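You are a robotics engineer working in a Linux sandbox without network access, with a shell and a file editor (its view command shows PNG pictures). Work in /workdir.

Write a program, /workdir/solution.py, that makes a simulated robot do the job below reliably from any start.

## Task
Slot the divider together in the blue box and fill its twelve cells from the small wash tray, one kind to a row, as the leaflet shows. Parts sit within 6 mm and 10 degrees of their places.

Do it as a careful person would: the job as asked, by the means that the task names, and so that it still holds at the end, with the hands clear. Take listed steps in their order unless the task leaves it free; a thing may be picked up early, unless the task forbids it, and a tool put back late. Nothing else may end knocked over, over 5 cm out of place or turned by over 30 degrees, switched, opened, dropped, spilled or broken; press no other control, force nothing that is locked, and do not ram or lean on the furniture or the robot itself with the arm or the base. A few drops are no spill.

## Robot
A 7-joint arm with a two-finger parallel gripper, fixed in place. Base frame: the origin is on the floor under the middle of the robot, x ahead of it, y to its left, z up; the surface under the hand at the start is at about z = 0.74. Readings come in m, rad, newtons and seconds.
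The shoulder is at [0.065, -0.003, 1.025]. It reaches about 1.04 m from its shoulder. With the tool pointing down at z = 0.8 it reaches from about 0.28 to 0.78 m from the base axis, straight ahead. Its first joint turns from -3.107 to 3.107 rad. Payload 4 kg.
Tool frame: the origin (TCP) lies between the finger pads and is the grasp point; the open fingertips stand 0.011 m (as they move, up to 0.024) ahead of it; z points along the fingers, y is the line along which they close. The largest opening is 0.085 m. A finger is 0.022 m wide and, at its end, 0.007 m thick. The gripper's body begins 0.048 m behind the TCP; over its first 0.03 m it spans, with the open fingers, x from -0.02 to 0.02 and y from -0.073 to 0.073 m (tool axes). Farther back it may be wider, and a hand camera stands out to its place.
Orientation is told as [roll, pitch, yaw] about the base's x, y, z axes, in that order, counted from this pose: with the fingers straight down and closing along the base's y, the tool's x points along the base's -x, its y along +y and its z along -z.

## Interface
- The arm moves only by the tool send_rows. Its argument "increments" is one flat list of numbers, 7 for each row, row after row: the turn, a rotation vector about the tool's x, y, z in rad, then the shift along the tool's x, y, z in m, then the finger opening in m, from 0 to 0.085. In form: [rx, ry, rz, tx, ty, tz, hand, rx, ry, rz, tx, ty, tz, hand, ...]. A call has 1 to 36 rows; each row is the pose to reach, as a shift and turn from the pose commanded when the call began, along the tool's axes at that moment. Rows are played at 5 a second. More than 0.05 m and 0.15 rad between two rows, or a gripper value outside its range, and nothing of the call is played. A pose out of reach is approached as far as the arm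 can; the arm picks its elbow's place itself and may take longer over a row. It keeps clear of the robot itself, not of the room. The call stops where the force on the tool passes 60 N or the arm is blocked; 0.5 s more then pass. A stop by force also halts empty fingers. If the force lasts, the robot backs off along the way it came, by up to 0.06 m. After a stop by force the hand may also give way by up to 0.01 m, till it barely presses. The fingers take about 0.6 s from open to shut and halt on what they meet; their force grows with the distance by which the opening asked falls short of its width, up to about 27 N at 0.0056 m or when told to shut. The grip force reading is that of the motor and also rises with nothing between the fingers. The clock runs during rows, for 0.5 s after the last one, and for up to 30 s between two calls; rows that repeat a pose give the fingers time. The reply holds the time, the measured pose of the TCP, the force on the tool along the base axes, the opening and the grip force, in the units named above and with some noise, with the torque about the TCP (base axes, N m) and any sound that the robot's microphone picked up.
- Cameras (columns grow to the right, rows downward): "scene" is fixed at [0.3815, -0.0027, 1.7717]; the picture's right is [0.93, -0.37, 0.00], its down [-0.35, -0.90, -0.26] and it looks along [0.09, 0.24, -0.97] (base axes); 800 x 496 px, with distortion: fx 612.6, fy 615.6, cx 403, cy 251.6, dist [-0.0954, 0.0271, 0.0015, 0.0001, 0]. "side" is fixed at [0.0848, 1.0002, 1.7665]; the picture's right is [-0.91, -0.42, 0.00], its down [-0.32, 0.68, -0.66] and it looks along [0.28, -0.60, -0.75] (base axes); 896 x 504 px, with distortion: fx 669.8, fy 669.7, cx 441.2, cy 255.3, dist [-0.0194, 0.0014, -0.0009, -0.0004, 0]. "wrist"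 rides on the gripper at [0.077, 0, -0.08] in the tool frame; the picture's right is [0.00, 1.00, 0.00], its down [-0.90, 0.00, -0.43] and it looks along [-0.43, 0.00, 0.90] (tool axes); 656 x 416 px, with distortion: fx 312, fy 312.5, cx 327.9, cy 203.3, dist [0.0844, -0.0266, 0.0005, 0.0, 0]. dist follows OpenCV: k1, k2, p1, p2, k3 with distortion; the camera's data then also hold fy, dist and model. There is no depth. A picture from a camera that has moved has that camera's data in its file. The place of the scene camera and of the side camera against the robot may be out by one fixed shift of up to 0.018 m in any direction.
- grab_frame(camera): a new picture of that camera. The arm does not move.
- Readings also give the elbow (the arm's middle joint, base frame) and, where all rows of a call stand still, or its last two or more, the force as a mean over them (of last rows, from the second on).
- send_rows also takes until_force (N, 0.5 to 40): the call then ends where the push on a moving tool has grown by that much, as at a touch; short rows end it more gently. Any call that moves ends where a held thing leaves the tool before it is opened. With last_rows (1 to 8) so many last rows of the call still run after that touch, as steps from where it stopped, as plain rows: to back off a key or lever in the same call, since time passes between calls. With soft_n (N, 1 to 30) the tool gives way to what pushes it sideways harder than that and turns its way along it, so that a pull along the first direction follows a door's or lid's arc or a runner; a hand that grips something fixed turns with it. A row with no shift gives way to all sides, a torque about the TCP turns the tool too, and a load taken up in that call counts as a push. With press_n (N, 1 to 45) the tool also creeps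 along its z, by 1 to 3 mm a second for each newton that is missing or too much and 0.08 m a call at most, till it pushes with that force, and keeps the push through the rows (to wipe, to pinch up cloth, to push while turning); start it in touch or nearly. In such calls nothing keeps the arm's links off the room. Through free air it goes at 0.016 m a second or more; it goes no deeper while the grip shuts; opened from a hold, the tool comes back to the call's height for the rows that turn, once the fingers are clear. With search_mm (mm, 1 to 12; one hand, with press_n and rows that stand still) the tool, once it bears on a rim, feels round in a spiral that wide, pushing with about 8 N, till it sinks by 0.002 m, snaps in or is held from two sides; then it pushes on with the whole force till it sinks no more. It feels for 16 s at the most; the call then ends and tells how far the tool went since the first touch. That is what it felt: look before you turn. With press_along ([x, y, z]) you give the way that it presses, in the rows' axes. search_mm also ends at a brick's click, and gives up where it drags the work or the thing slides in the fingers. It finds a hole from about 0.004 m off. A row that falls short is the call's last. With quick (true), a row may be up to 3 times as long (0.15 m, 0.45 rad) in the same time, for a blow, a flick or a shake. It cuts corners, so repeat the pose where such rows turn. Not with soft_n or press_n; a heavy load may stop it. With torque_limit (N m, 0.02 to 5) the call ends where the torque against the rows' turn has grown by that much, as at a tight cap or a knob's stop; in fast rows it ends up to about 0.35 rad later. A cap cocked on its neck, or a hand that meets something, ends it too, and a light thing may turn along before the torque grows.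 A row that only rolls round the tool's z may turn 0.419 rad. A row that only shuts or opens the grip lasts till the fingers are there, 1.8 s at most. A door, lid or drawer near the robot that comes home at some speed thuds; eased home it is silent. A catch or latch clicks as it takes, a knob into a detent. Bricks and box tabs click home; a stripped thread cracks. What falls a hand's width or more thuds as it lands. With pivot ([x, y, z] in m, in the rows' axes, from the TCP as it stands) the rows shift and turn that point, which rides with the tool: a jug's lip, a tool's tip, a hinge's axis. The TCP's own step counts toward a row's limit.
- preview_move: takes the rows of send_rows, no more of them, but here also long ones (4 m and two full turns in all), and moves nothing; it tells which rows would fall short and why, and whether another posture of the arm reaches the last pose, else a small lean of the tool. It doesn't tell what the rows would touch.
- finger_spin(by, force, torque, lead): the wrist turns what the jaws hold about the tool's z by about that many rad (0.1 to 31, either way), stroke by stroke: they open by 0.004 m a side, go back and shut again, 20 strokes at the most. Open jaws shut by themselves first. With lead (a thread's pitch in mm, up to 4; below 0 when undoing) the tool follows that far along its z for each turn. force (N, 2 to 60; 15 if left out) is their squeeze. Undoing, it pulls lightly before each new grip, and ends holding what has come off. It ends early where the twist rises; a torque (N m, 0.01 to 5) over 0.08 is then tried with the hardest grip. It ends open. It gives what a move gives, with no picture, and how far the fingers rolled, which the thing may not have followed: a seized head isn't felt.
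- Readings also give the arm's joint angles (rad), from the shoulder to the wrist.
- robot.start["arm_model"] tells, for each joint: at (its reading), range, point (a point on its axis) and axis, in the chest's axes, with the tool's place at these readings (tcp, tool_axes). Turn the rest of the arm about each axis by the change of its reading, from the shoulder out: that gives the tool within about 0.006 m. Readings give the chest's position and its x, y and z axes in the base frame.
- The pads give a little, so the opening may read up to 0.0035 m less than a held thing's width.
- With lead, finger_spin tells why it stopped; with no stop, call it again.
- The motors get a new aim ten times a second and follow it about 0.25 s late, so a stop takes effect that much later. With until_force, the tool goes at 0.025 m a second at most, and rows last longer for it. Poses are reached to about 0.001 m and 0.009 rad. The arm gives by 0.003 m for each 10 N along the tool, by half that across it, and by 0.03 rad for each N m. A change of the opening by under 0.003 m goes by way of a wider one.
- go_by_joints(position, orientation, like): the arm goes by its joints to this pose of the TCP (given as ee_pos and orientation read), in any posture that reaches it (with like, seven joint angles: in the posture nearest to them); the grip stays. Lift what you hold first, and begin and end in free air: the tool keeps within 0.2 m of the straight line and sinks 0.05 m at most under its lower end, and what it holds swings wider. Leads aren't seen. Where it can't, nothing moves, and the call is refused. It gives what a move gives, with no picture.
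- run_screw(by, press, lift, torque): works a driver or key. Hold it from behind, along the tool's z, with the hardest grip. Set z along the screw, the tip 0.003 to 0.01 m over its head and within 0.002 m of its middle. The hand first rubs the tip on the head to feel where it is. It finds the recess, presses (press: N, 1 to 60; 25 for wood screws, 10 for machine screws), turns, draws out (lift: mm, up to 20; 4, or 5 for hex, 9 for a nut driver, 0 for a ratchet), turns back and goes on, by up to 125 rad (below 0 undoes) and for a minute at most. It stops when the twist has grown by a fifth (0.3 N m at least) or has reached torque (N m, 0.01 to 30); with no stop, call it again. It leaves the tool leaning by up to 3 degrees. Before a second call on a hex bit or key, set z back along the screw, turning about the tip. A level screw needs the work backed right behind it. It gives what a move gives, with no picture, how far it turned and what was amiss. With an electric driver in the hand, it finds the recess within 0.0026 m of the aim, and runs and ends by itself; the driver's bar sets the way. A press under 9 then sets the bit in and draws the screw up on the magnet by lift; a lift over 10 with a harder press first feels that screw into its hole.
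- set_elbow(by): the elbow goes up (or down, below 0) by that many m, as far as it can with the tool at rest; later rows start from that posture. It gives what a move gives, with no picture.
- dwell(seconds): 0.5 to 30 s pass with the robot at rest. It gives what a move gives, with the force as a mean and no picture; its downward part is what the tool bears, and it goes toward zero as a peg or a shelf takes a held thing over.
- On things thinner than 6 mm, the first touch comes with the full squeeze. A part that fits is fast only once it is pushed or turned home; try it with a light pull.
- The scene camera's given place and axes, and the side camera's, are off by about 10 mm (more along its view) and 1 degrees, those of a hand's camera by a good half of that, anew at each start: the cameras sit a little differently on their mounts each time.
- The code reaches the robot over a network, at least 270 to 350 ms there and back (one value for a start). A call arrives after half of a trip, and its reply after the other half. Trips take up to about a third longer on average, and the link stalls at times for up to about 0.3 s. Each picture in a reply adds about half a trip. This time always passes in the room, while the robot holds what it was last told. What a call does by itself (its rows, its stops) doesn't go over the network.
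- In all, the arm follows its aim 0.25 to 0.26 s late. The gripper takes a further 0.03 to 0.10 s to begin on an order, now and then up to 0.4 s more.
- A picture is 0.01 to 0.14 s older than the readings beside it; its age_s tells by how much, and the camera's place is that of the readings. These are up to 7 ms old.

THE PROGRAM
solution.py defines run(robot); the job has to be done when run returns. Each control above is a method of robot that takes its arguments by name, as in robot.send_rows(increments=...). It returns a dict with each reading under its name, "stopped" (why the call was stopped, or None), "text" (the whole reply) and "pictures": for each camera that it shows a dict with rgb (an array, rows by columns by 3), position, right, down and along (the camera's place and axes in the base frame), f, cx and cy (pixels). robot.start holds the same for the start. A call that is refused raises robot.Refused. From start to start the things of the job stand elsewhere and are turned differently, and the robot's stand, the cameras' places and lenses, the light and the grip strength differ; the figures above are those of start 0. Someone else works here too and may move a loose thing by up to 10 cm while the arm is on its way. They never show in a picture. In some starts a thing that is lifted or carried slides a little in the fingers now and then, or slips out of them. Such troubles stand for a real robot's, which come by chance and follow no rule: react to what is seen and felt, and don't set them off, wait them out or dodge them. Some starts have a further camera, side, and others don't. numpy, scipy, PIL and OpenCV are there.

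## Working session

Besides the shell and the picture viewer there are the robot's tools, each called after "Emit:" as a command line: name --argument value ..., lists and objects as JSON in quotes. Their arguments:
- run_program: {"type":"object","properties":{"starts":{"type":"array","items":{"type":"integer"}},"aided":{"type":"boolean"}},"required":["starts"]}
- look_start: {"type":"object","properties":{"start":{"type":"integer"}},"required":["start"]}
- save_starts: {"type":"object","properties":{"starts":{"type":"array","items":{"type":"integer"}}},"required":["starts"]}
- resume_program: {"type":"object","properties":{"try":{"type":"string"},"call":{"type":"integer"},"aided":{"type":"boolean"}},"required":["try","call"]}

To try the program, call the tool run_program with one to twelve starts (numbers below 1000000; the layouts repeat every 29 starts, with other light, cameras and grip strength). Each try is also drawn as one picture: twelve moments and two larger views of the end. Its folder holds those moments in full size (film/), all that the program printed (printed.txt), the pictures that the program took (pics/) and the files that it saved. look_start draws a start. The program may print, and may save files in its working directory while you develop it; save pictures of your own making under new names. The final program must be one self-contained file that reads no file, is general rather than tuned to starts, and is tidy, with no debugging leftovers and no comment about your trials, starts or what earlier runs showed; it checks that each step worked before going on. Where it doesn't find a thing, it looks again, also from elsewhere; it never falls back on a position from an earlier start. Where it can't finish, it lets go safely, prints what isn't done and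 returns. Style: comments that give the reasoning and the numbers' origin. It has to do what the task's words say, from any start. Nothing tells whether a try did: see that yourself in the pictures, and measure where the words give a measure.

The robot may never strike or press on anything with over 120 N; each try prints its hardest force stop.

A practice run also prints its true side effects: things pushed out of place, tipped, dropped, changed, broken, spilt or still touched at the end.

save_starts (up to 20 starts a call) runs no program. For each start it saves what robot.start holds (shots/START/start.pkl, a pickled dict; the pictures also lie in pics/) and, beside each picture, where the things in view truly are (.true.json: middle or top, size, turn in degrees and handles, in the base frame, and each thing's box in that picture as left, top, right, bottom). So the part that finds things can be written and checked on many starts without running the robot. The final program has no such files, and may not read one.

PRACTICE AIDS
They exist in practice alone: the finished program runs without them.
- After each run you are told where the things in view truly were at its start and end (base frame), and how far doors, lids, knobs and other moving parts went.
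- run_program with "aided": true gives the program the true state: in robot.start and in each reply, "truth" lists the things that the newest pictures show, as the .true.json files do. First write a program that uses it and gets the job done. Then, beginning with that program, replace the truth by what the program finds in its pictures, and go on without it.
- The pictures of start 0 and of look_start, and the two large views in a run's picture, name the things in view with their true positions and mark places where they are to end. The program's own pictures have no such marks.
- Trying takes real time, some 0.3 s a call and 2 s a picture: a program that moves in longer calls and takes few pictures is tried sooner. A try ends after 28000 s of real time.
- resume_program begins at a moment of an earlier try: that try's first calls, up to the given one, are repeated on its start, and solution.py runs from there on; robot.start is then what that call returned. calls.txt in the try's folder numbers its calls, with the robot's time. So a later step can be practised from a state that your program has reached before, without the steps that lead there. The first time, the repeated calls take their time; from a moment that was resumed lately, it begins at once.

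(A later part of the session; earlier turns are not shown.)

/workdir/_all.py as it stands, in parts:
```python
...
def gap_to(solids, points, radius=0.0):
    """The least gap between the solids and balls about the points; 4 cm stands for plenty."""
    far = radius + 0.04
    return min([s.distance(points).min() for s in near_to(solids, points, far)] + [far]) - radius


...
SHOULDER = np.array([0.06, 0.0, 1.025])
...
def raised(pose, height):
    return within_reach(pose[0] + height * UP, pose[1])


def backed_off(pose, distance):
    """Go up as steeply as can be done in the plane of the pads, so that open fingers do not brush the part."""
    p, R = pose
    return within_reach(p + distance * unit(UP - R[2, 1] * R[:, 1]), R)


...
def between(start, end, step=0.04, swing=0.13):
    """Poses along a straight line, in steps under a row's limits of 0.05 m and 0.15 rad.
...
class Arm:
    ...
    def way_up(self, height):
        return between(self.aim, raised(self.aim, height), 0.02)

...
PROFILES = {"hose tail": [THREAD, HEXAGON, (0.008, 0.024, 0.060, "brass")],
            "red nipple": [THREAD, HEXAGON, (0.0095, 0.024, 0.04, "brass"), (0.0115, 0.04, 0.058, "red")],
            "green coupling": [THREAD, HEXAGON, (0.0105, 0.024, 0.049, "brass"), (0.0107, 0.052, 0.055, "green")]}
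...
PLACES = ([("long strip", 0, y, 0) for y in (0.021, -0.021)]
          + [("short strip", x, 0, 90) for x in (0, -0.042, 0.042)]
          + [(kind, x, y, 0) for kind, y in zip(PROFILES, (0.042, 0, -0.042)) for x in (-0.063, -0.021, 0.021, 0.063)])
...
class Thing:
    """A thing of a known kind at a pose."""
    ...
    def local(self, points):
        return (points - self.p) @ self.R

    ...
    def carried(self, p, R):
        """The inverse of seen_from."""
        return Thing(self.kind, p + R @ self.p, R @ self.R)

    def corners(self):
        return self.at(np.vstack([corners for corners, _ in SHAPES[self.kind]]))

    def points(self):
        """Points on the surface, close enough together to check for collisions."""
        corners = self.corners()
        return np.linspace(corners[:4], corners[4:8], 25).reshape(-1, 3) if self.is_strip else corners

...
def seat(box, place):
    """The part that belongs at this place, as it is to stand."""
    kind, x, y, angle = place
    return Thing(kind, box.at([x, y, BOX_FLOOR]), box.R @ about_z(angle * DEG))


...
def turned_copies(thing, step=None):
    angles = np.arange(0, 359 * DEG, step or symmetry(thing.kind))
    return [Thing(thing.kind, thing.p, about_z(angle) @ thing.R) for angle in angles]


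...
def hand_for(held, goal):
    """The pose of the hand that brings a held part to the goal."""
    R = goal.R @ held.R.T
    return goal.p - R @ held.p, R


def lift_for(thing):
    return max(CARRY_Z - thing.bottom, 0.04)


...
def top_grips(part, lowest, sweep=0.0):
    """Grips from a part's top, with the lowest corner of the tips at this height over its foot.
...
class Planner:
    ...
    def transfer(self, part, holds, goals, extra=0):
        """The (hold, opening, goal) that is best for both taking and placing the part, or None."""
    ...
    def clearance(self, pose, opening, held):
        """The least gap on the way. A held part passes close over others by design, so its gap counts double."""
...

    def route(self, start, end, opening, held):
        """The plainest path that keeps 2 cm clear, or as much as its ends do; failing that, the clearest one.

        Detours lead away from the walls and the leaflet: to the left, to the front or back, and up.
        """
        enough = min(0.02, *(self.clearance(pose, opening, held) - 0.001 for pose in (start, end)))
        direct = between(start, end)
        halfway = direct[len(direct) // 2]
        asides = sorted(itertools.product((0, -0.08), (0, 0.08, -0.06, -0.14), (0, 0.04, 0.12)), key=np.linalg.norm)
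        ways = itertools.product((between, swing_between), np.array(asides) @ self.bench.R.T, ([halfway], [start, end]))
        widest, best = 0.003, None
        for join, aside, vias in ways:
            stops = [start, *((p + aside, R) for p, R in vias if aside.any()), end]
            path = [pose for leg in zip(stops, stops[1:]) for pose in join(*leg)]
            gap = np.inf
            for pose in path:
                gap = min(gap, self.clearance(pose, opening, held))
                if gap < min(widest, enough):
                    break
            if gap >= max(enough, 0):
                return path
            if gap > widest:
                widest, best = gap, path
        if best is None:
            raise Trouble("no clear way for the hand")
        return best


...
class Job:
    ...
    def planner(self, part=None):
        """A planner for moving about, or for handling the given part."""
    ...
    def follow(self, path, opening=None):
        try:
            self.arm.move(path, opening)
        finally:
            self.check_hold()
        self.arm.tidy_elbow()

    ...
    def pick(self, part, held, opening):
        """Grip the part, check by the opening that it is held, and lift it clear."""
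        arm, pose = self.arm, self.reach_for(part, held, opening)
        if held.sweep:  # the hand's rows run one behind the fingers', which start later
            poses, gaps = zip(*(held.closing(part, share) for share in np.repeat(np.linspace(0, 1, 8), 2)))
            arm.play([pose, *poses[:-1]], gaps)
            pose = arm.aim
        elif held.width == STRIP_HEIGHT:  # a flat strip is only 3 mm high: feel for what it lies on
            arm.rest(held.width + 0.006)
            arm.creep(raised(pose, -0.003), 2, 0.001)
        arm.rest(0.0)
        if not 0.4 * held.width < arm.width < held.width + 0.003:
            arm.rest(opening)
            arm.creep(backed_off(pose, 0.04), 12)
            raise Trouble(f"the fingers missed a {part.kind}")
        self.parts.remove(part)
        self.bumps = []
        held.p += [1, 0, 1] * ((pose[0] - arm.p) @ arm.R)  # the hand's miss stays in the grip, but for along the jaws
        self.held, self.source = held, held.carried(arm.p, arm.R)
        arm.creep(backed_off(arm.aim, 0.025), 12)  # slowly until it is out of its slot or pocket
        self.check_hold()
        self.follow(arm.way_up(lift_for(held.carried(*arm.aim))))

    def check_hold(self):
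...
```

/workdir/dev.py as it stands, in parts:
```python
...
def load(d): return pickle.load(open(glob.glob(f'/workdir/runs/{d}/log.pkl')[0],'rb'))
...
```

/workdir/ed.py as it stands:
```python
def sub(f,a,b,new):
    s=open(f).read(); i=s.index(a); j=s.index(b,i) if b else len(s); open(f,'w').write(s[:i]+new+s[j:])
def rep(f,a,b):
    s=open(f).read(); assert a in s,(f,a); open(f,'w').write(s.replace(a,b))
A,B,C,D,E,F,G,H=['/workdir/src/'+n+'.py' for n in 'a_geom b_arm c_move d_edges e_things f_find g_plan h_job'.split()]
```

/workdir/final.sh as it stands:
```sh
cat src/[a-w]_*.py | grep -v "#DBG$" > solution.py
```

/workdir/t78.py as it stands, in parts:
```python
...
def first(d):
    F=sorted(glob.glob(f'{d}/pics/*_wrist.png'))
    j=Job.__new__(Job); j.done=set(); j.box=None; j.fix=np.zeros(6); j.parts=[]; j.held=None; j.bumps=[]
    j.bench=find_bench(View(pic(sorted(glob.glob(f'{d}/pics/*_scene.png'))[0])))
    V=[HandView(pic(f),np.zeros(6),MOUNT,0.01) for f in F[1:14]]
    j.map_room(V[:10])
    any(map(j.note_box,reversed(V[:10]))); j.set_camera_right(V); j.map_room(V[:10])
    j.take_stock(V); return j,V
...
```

```bash
cd /workdir && cat > t100.py <<'E'
from t78 import *
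REF=pickle.load(open('v/layouts.pkl','rb'))
Y=[];B=[]
for n,r in REF.items():
    bench=Thing(*r['bench'])
    Y+=[bench.local(Thing(*q).p)[1] for q in r['parts'] if q[0] in PROFILES]
    B.append(bench.local(np.zeros(3))[1])
print(len(REF),np.histogram(Y,np.arange(0,.5,.02))[0]); print(np.round(sorted(B),3))
E
./py t100.py; grep -l "slipped" runs/*/out.txt 2>/dev/null | wc -l; for f in $(grep -l slipped runs/0[23]*/out.txt 2>/dev/null | head -40); do echo $f; grep -B3 "slipped" $f | cut -c1-130 | head -12; done | head -120
```

```text
29 [ 5 45 48 17 17 36 17 22 11 10 18 11  7 22  5  6  7  9 10 11  5  6  3  0]
[0.11 0.12 0.16 0.16 0.2  0.2  0.21 0.22 0.22 0.23 0.23 0.23 0.23 0.23 0.24 0.24 0.24 0.24 0.24 0.24 0.24 0.25 0.25 0.25 0.26 0.26 0.26 0.26 0.26]
33
runs/022_start16/out.txt
DROP long strip box
   play 3  t 135.3 err [ 0.6  -1.18  0.7 ] [-0.44  2.46 -1.76] z 0.875 F [-0.5  0.2  0. ] w 0.006 
   play 4  t 137.1 err [ 0.5  -1.28  0.7 ] [-0.44  2.46 -1.76] z 0.875 F [ 0.  -0.6  0.5] w 0.0 
TROUBLE a long strip slipped from the fingers
--
DROP short strip lift
   play 3  t 351.1 err [ 0.14 -0.97  1.4 ] [ 1.83 -3.56 -5.63] z 0.885 F [-0.2 -0.3  0.8] w 0.006 
   play 4  t 352.9 err [ 0.14 -0.97  1.5 ] [ 1.83 -3.56 -5.63] z 0.885 F [-0.3 -0.3  0. ] w 0.0 
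TROUBLE a short strip slipped from the fingers
runs/022_start18/out.txt
DROP long strip lift
   play 3  t 166.6 err [-2.33  1.38 -0.6 ] [-5.72 -1.15  2.56] z 0.882 F [-0.3  0.4 -0.7] w 0.006 
   play 4  t 168.5 err [-2.23  1.08 -1.  ] [-7.06  0.33  2.55] z 0.882 F [-0.8  0.6  1. ] w 0.0 
TROUBLE a long strip slipped from the fingers
--
DROP short strip box
   play 3  t 521.1 err [-0.52 -0.44 -2.3 ] [ 6.91 -1.48  2.73] z 0.89 F [-0.4  0.3 -0.5] w 0.008 
   play 4  t 522.9 err [-0.42 -0.34 -2.6 ] [ 6.37 -0.63  4.74] z 0.89 F [-0.4 -1.  -0.3] w 0.0 
TROUBLE a short strip slipped from the fingers
--
DROP short strip lift
   play 3  t 680.8 err [-1.38 -0.15  0.4 ] [-0.48  4.98  0.96] z 0.864 F [ 0.2  0.  -0.1] w 0.007 
runs/022_start19/out.txt
DROP short strip lift
   play 3  t 137.0 err [ 0.34 -2.62 -0.5 ] [-0.49  2.79 -6.4 ] z 0.883 F [ 0.  -0.6 -0.4] w 0.006 
   play 4  t 138.9 err [ 0.04 -2.62 -0.8 ] [-1.64  1.15 -5.4 ] z 0.882 F [-0.5  0.5  0. ] w 0.0 
TROUBLE a short strip slipped from the fingers
runs/022_start20/out.txt
DROP long strip lift
   play 3  t 92.2 err [0.57 0.09 0.3 ] [-0.27 -0.46 -1.55] z 0.865 F [-0.2 -0.7 -1.1] w 0.007 
   play 4  t 94.0 err [0.57 0.09 0.3 ] [-0.27 -0.46 -1.55] z 0.865 F [ 0.5 -0.9  0.2] w 0.0 
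TROUBLE a long strip slipped from the fingers
--
DROP short strip way
   play 3  t 273.6 err [ 0.45 -1.23 -0.7 ] [ 1.7  10.64 -1.55] z 0.892 F [-0.1 -0.2  0.5] w 0.006 
   play 4  t 275.2 err [ 0.45 -1.23 -0.7 ] [ 1.7  10.64 -1.55] z 0.892 F [-0.9  0.2  0.2] w 0.0 
TROUBLE a short strip slipped from the fingers
runs/023_start21/out.txt
   hold [0. 0. 0.] 0.178 T[ 2.3  0.8 12. ] -0.2 tilt 0 T[ 2.3  0.8 12. ] -0.2 tilt 0
   box [0.06 0.31 0.  ] 0.006 0.988 T[ 0.2 -0.1  0. ] -0.3 tilt 0
   play 5  t 661.3 err [ 0.78  0.53 -0.5 ] [-2.25  1.35  2.94] z 0.889 F [ 0.1 -0.3  0.6] w 0.0 stopped in row 5: the held thing l
TROUBLE a red nipple slipped from the fingers
runs/023_start22/out.txt
   play 6 {'until_force': 12} t 584.1 err [-0.15 -0.53  1.02] [ 1.95  0.75 -1.68] z 0.835 F [-0.5  0.4 -1.1] w 0.022 
   play 4  t 585.8 err [-0.25  0.27  1.1 ] [ 2.62  0.13 -0.28] z 0.891 F [ 0.2  0.6 -1. ] w 0.022 
   play 19  t 588.4 err [ 197.04 -184.31  -29.27] [  -0.02   -5.22 1467.2 ] z 0.906 F [-1.3  2.  -0.4] w 0.0 stopped in row 8: the
TROUBLE a red nipple slipped from the fingers
runs/023_start25/out.txt
   play 4  t 357.2 err [0.46 0.14 0.51] [2.39 3.15 3.98] z 0.809 F [ 0.  -0.6 -0.4] w 0.017 
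   play 6 {'until_force': 12} t 359.3 err [1.16 0.54 0.11] [2.39 3.15 3.98] z 0.834 F [-0.2 -0.3 -0.7] w 0.017 
   play 4  t 360.9 err [ 1.06  1.54 -0.1 ] [3.1  1.04 4.19] z 0.89 F [0.  0.2 0.1] w 0.0 
TROUBLE a hose tail slipped from the fingers
--
   play 6 {'until_force': 12} t 676.0 err [ 1.15 -0.43 -0.46] [1.54 2.67 5.14] z 0.793 F [ 0.1 -0.3 -2.2] w 0.017 
   play 4  t 677.6 err [ 0.75  0.07 -1.  ] [-0.97  3.07  6.37] z 0.849 F [ 0.2  0.2 -0.9] w 0.017 
   play 23  t 684.2 err [ 0.81 -1.4  -0.81] [0.75 5.14 5.1 ] z 0.869 F [0.5 0.2 0.3] w 0.0 stopped in row 23: the held thing left 
TROUBLE a hose tail slipped from the fingers
runs/024_start21/out.txt
   play 9 {'until_force': 4.0} t 171.6 err [ 0.46 -0.33  0.1 ] [-3.53  0.76 -3.22] z 0.793 F [-1.1  0.1 -1. ] w 0.023 
   play 4  t 173.4 err [ 0.46 -0.13  0.6 ] [-3.53  0.76 -3.22] z 0.793 F [-0.6 -1.2  0.7] w 0.003 
   play 6 {'until_force': 12} t 175.4 err [-0.24  0.27  0.6 ] [-1.67  1.49 -3.22] z 0.819 F [-0.2  1.   0.4] w 0.0 
TROUBLE a short strip slipped from the fingers
--
DROP hose tail box
   play 3  t 425.3 err [-2.32  0.26 -1.7 ] [ 1.02  1.72 -2.45] z 0.895 F [ 0.6  0.8 -0.6] w 0.02 
   play 4  t 427.1 err [-2.32  0.26 -1.8 ] [ 1.02  1.72 -2.45] z 0.895 F [-0.1 -0.6 -0.2] w 0.0 
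TROUBLE a hose tail slipped from the fingers
--
DROP hose tail lift
   play 2  t 579.4 err [-0.19 -1.68  2.5 ] [4.57 1.8  0.13] z 0.913 F [-0.2 -1.3 -0.9] w 0.021 
runs/024_start27/out.txt
   play 6 {'until_force': 12} t 95.0 err [ 0.37 -0.66 -0.55] [-3.2   0.79 -1.06] z 0.819 F [ 0.7 -0.5 -0.7] w 0.003 
   play 4  t 96.6 err [-0.63  0.44  0.6 ] [ 1.85 -0.86 -0.19] z 0.865 F [ 0.  -0.1 -0.5] w 0.003 
   play 8  t 98.9 err [-31.52  30.86 -14.75] [ 1.85 -3.71 12.63] z 0.925 F [ 1.8 -1.7  1.3] w 0.0 stopped in row 7: the held thing
TROUBLE a long strip slipped from the fingers
--
DROP hose tail box
   play 3  t 526.9 err [ 3.2  -2.69  0.3 ] [-0.31 -2.48 -7.56] z 0.92 F [ 0.2  0.1 -0.7] w 0.02 
   play 4  t 528.8 err [ 3.1  -2.69 -0.1 ] [ 1.09 -1.11 -7.15] z 0.92 F [-0.5  0.2  0.3] w 0.0 
TROUBLE a hose tail slipped from the fingers
--
DROP hose tail box
   play 3  t 652.4 err [0.17 0.47 1.  ] [ 4.92  0.67 -1.13] z 0.92 F [0.1 1.3 0.1] w 0.02 
runs/024_start28/out.txt
DROP hose tail lift
   play 3  t 432.6 err [ 0.2  -0.22 -0.4 ] [-6.78  2.99  6.57] z 0.911 F [ 0.8 -0.3 -0.6] w 0.021 
   play 4  t 434.4 err [ 0.2  -0.02 -0.1 ] [-4.78  2.91  6.58] z 0.912 F [ 0.  -0.1 -0.3] w 0.0 
TROUBLE a hose tail slipped from the fingers
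--
DROP red nipple lift
   play 3  t 831.2 err [ 1.15 -0.02  0.2 ] [-4.31  5.52  0.77] z 0.888 F [-0.2  1.1 -0.3] w 0.027 
   play 4  t 833.0 err [1.15 0.08 0.1 ] [-2.73  6.75  0.77] z 0.888 F [-0.2 -0.3  0.3] w 0.0 
TROUBLE a red nipple slipped from the fingers
runs/024_start9/out.txt
DROP hose tail box
   play 3  t 459.9 err [ 1.4  -0.86 -0.7 ] [-2.48 -1.36  0.98] z 0.897 F [-0.1  0.8  0.3] w 0.02 
   play 4  t 461.8 err [ 1.4  -0.86 -0.7 ] [-2.48 -1.36  0.98] z 0.897 F [-0.1  1.   1.5] w 0.0 
TROUBLE a hose tail slipped from the fingers
--
DROP hose tail lift
   play 2  t 856.9 err [-0.72  0.3   0.9 ] [-2.03  0.06 -4.98] z 0.91 F [0.  0.5 0. ] w 0.02 
   play 4  t 858.9 err [-0.62  0.1   0.6 ] [-2.03  0.06 -4.98] z 0.91 F [-0.9 -0.9  0.2] w 0.0 
TROUBLE a hose tail slipped from the fingers
runs/026_start13/out.txt
   play 4  t 626.1 err [-0.75 -0.25  0.72] [ 0.48  0.73 -3.45] z 0.81 F [1.5 0.8 0.6] w 0.023 
   play 6 {'until_force': 12} t 628.1 err [-1.85 -1.05  1.12] [ 1.03  1.57 -3.45] z 0.835 F [ 0.3 -0.1 -0.4] w 0.023 
   play 4  t 629.7 err [-0.85 -0.75  0.4 ] [-0.83  0.4  -1.86] z 0.891 F [ 0.7 -0.5  0.2] w 0.0 
TROUBLE a red nipple slipped from the fingers
runs/026_start20/out.txt
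   play 1 {'until_force': 4.0} t 195.8 err [-0.38 -0.3  -0.6 ] [ 4.27  3.28 -7.08] z 0.792 F [ 0.6 -0.4  0.4] w 0.023 
   play 4  t 197.8 err [-0.18 -0.3  -0.3 ] [ 5.99  2.26 -7.09] z 0.793 F [ 0.  -0.1  0.5] w 0.003 
   play 6 {'until_force': 12} t 199.8 err [-0.18 -0.5   0.3 ] [ 5.99  2.26 -7.09] z 0.818 F [-0.5 -0.3 -0.1] w 0.0 
TROUBLE a short strip slipped from the fingers
--
   play 6 {'until_force': 12} t 404.6 err [0.45 0.38 0.71] [-2.61  5.38 -5.46] z 0.834 F [-0.2  0.5 -1.1] w 0.016 
   play 4  t 406.3 err [-0.65 -0.22  0.9 ] [-1.11  2.16 -4.07] z 0.892 F [-0.3  0.1 -1.1] w 0.016 
   play 9  t 408.6 err [-48.93 -20.35 -12.28] [ -1.4    5.46 328.95] z 0.916 F [ 0.3  0.9 -0.2] w 0.0 stopped in row 7: the held t
TROUBLE a hose tail slipped from the fingers
runs/026_start27/out.txt
```

```bash
cd /workdir && cp -r src old/src_051 && cat > e8.py <<'E'
from ed import *
rep(G,'''    def route(self, start, end, opening, held):
''','''    def way_aloft(self, start, opening, held):
        """The path that lifts a part to the carrying height.

        A fitting that fell by the front edge would roll off the bench. So it is drawn in to 12 cm from that edge, as
        early in the lift as leaves 1 cm all round, since the arm cuts corners.
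        """
        part = held.carried(*start)
        lift, inward = lift_for(part), 0.12 - self.bench.local(part.middle)[1]
        p, R = raised(start, lift)
        for height in np.linspace(0, lift, 5) if inward > 0 and not part.is_strip else ():
            knee, end = raised(start, height), (p + inward * self.bench.R[:, 1], R)
            if all(min(self.clearance(pose, opening, None), gap_to(self.everything, held.carried(*pose).points())) > 0.01
                   for pose in between(knee, end, 0.005)):
                return between(start, knee, 0.02) + between(knee, end, 0.02)
        return between(start, (p, R), 0.02)

    def route(self, start, end, opening, held):
''')
rep(H,'''        self.follow(arm.way_up(lift_for(held.carried(*arm.aim))))
''','''        self.follow(self.planner().way_aloft(arm.aim, arm.width, held))
''')
E
./py e8.py; sh final.sh; ./py lint.py | grep -v " top$"; cat t78.py | head -20; cat src/x_drop.py; cat drop.sh build.sh
```

```text
unused ['run', '_']
self attrs undefined {'mean'}
long [1516] words []
from dev import *
from PIL import Image
from multiprocessing import Pool
import io,contextlib,resource
def pic(f):
    j=json.load(open(f[:-4]+'.json')); j['rgb']=np.array(Image.open(f).convert('RGB')); return j
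def first(d):
    F=sorted(glob.glob(f'{d}/pics/*_wrist.png'))
    j=Job.__new__(Job); j.done=set(); j.box=None; j.fix=np.zeros(6); j.parts=[]; j.held=None; j.bumps=[]
    j.bench=find_bench(View(pic(sorted(glob.glob(f'{d}/pics/*_scene.png'))[0])))
    V=[HandView(pic(f),np.zeros(6),MOUNT,0.01) for f in F[1:14]]
    j.map_room(V[:10])
    any(map(j.note_box,reversed(V[:10]))); j.set_camera_right(V); j.map_room(V[:10])
    j.take_stock(V); return j,V
def one(d):
    o=io.StringIO(); t=time.process_time()
    with contextlib.redirect_stdout(o):
        try:
            j,V=first(d)
            print('   strips',np.array([p.dbg for p in j.parts if p.is_strip]).T.round(2).tolist(),'fittings min',np.min([p.dbg for p in j.parts if not p.is_strip],0),f'{time.process_time()-t:.1f}s peak {resource.getrusage(0).ru_maxrss/1024:.0f}')

DROPS = dict(KINDS)
def _run(robot):
    rng = np.random.default_rng(int(abs(robot.start['pictures']['scene']['f']) * 1000) + SEED)
    job = Job(robot); budget = dict(DROPS); pick0, track0 = job.pick, job.track_box
    state = dict(at=None, n=-1)
    def drop(where):
        say('DROP', job.held.kind, where); state['at'] = None
        w = job.arm.width
        if rng.random() < .5: job.arm.play([job.arm.aim] * 3, w + .004)
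        else: job.arm.play(between(job.arm.aim, (job.arm.aim[0] + [*rng.uniform(-.04, .04, 2), .02], job.arm.aim[1]), .015), w + .004)
        job.arm.rest(0.0); job.check_hold()
    def pick(part, held, opening):
        pick0(part, held, opening)
        key = 'strip' if part.kind in STRIP_HALF else 'fit'
        if len(job.done) > state['n'] and part.lean < .1:
            state['n'] = len(job.done)
            if rng.random() < budget.get(key, 0):
                state['at'] = rng.choice(WHERE)
                if state['at'] == 'lift': drop('lift')
                if state['at'] == 'way':
                    t = rng.uniform(.2, .8); p, R = job.arm.aim; q = p + t * (job.box.p - p) * [1, 1, 0] + .03 * UP
                    with contextlib.suppress(Trouble): job.travel((q, R))
                    drop('way')
    lower0 = job.lower
    def lower(goal, entry):
        if state['at'] == 'box':
            p, R = raised(hand_for(job.held, goal), lift_for(goal))
            job.travel((p + [*rng.uniform(-.02, .02, 2), .01], R)); drop('box')
        return lower0(goal, entry)
    step0 = job.step
    class Stop(Exception): pass
    def step(kind):
        if kind in PROFILES and 'fit' not in DROPS: raise Stop
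        step0(kind)
    job.pick, job.lower, job.step = pick, lower, step
    survey0 = job.survey; cnt = collections.Counter()
    def survey():
        cnt[len(job.done)] += 1
        if cnt[len(job.done)] > 5: raise Stop
        survey0()
    job.survey = survey
    with contextlib.suppress(Stop, Trouble): job.begin(); job.work()
    say("RESULT", len(job.done))
print = (lambda P: lambda *a, **k: P(*a, **k) if k.get('file') else None)(print)
echo "
KINDS=$1; WHERE=$2; SEED=${3:-0}" > /tmp/cfg.py; sh build.sh /tmp/cfg.py src/x_drop.py; python -c "import solution"
cat src/[a-w]_*.py src/x_debug.py $@ > solution.py
```

```bash
cd /workdir && cat > e9.py <<'E'
from ed import *
sub(G,'''            if all(min(self.clearance(pose, opening, None), gap_to(self.every''','''                return between(start, knee, 0.02)''','''            if all(gap_to(self.everything, held.carried(*pose).points()) > 0.01
                   and self.clearance(pose, opening, held) > 0.01 for pose in between(knee, end, 0.005)):
''')
E
./py e9.py; sh final.sh; ./py lint.py | grep -v " top$"; cat dev.py | head -20
cat > t101.py <<'E'
from t78 import *
def one(d):
    o=io.StringIO()
    with contextlib.redirect_stdout(o):
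        j,V=first(d)
    out=[]
    for kind in [p[0] for p in PLACES]:
        places=[p for p in PLACES if p[0]==kind and p not in j.done]
        parts=sorted([p for p in j.parts if p.kind==kind],key=lambda p:np.linalg.norm(p.p-SHOULDER))
        seats={g:pl for pl in places for g in turned_copies(seat(j.box,pl))}
        for part in parts:
            pl=j.planner(part)
            plan=next(filter(None,(pl.transfer(part,top_grips(part,l),list(seats)) for l in ((.017,.026) if part.is_strip else (.043,.049)))),None)
            if plan: break
        j.parts.remove(part)
        if not plan: j.done.add(places[0]); continue
        held=plan[0]; start=backed_off(hand_for(held,part),.025); t=time.process_time()
        path=j.planner().way_aloft(start,held.width,held); t=time.process_time()-t
        L=np.array([j.bench.local(held.carried(*q).p) for q in path])
        y=j.bench.local(part.p)[1]
        if y<.12:
            k=L[abs(L[:,1]-y)<.0005]
            out.append(f'y{y*100:.0f}>{L[-1,1]*100:.0f} k{k[-1,2]*1000:.0f} {t:.1f}s')
        j.done.add(seats[plan[2]])
    return d,out
if __name__=='__main__':
    with Pool(2) as p:
        for r in p.map(one,sorted(glob.glob('runs/051_*')),1): print(r)
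E
./py t101.py
```

```text
unused ['run', '_']
self attrs undefined {'mean'}
long [] words []
import glob,pickle,sys,time,json
from mont import mont
_src=''.join(open(f).read() for f in sorted(glob.glob('/workdir/src/[a-w]_*.py'))+['/workdir/src/x_debug.py'])
open('/workdir/_all.py','w').write(_src)
exec(compile(_src,'/workdir/_all.py','exec'))
np.set_printoptions(precision=2,suppress=True,linewidth=200)
MOUNT=np.array([.07695,0,-.08075])
def load(d): return pickle.load(open(glob.glob(f'/workdir/runs/{d}/log.pkl')[0],'rb'))
def view_of(r,fix=None): return HandView(list(r['pictures'].values())[0],r.get('fix',np.zeros(6)) if fix is None else fix,MOUNT,r['reading']['gripper_width'])
def views(D,tag,fix=None): return [view_of(r,fix) for r in D['log'] if r['tag'].startswith(tag)]
def canvas(v,s=1): return cv2.resize(v.rgb[...,::-1],None,fx=s,fy=s,interpolation=cv2.INTER_CUBIC)
def dots(im,px,s=1,c=(0,0,255),r=0):
    for x,y in (np.reshape(px,(-1,2))+.5)*s-.5: cv2.circle(im,(int(round(x)),int(round(y))),r,c,-1)
    return im
NAMES={'blue divider box':'box','long divider strip':'long strip','short divider strip':'short strip','brass hose tail':'hose tail','red capped nipple':'red nipple','green collared coupling':'green coupling'}
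def from_truth(t): return Thing(NAMES[t['name']],[*t['centre'][:2],t['foot_top_z'][0]],about_z(t['yaw']*DEG))
def crop(v,things,s=3,half=60,centre=None,label=''):
    im=canvas(v,s)
    for t in things:
        for _,px,_,_ in outline(v,t): dots(im,px,s,(255,0,255),1 if s>2 else 0)
('runs/051_start6001', ['y8>12 k25 0.0s', 'y11>12 k25 0.0s', 'y11>12 k25 0.0s', 'y12>12 k25 0.0s', 'y10>12 k44 0.0s'])
('runs/051_start6002', ['y12>12 k82 0.0s', 'y9>12 k25 0.0s', 'y4>12 k25 0.0s', 'y2>12 k25 0.0s', 'y4>12 k39 0.0s', 'y10>12 k44 0.0s'])
('runs/051_start6003', ['y3>12 k25 0.0s', 'y3>12 k39 0.0s', 'y5>12 k25 0.0s', 'y5>12 k25 0.0s', 'y3>12 k25 0.0s', 'y11>12 k44 0.0s', 'y6>12 k25 0.0s'])
('runs/051_start6004', ['y9>9 k82 0.0s', 'y2>12 k67 0.1s', 'y2>12 k39 0.0s', 'y3>12 k39 0.0s', 'y9>12 k25 0.0s', 'y8>12 k25 0.0s'])
('runs/051_start6005', ['y11>11 k82 0.0s', 'y4>12 k39 0.0s', 'y10>12 k44 0.0s', 'y5>12 k25 0.0s', 'y4>12 k25 0.0s', 'y3>12 k25 0.0s', 'y3>12 k39 0.0s'])
('runs/051_start6006', ['y12>12 k82 0.0s', 'y7>12 k25 0.0s', 'y4>12 k53 0.1s', 'y4>12 k53 0.1s', 'y11>12 k25 0.0s', 'y3>12 k39 0.1s', 'y10>12 k39 0.0s'])
('runs/051_start6007', ['y8>8 k82 0.0s', 'y11>11 k82 0.0s', 'y6>12 k25 0.0s', 'y10>12 k25 0.0s', 'y11>12 k25 0.0s', 'y3>12 k25 0.0s', 'y8>12 k25 0.0s', 'y3>12 k39 0.0s'])
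('runs/051_start6008', ['y0>12 k25 0.0s', 'y4>12 k39 0.0s', 'y8>12 k25 0.0s', 'y10>12 k25 0.0s', 'y3>12 k25 0.0s'])
('runs/051_start6009', ['y6>12 k25 0.0s', 'y4>12 k39 0.0s', 'y3>12 k39 0.0s', 'y3>12 k25 0.0s', 'y2>12 k39 0.0s'])
('runs/051_start6010', ['y10>10 k82 0.0s', 'y6>12 k25 0.0s', 'y4>12 k39 0.0s', 'y11>12 k25 0.0s', 'y5>12 k25 0.0s', 'y10>12 k25 0.0s', 'y8>12 k25 0.0s'])
```

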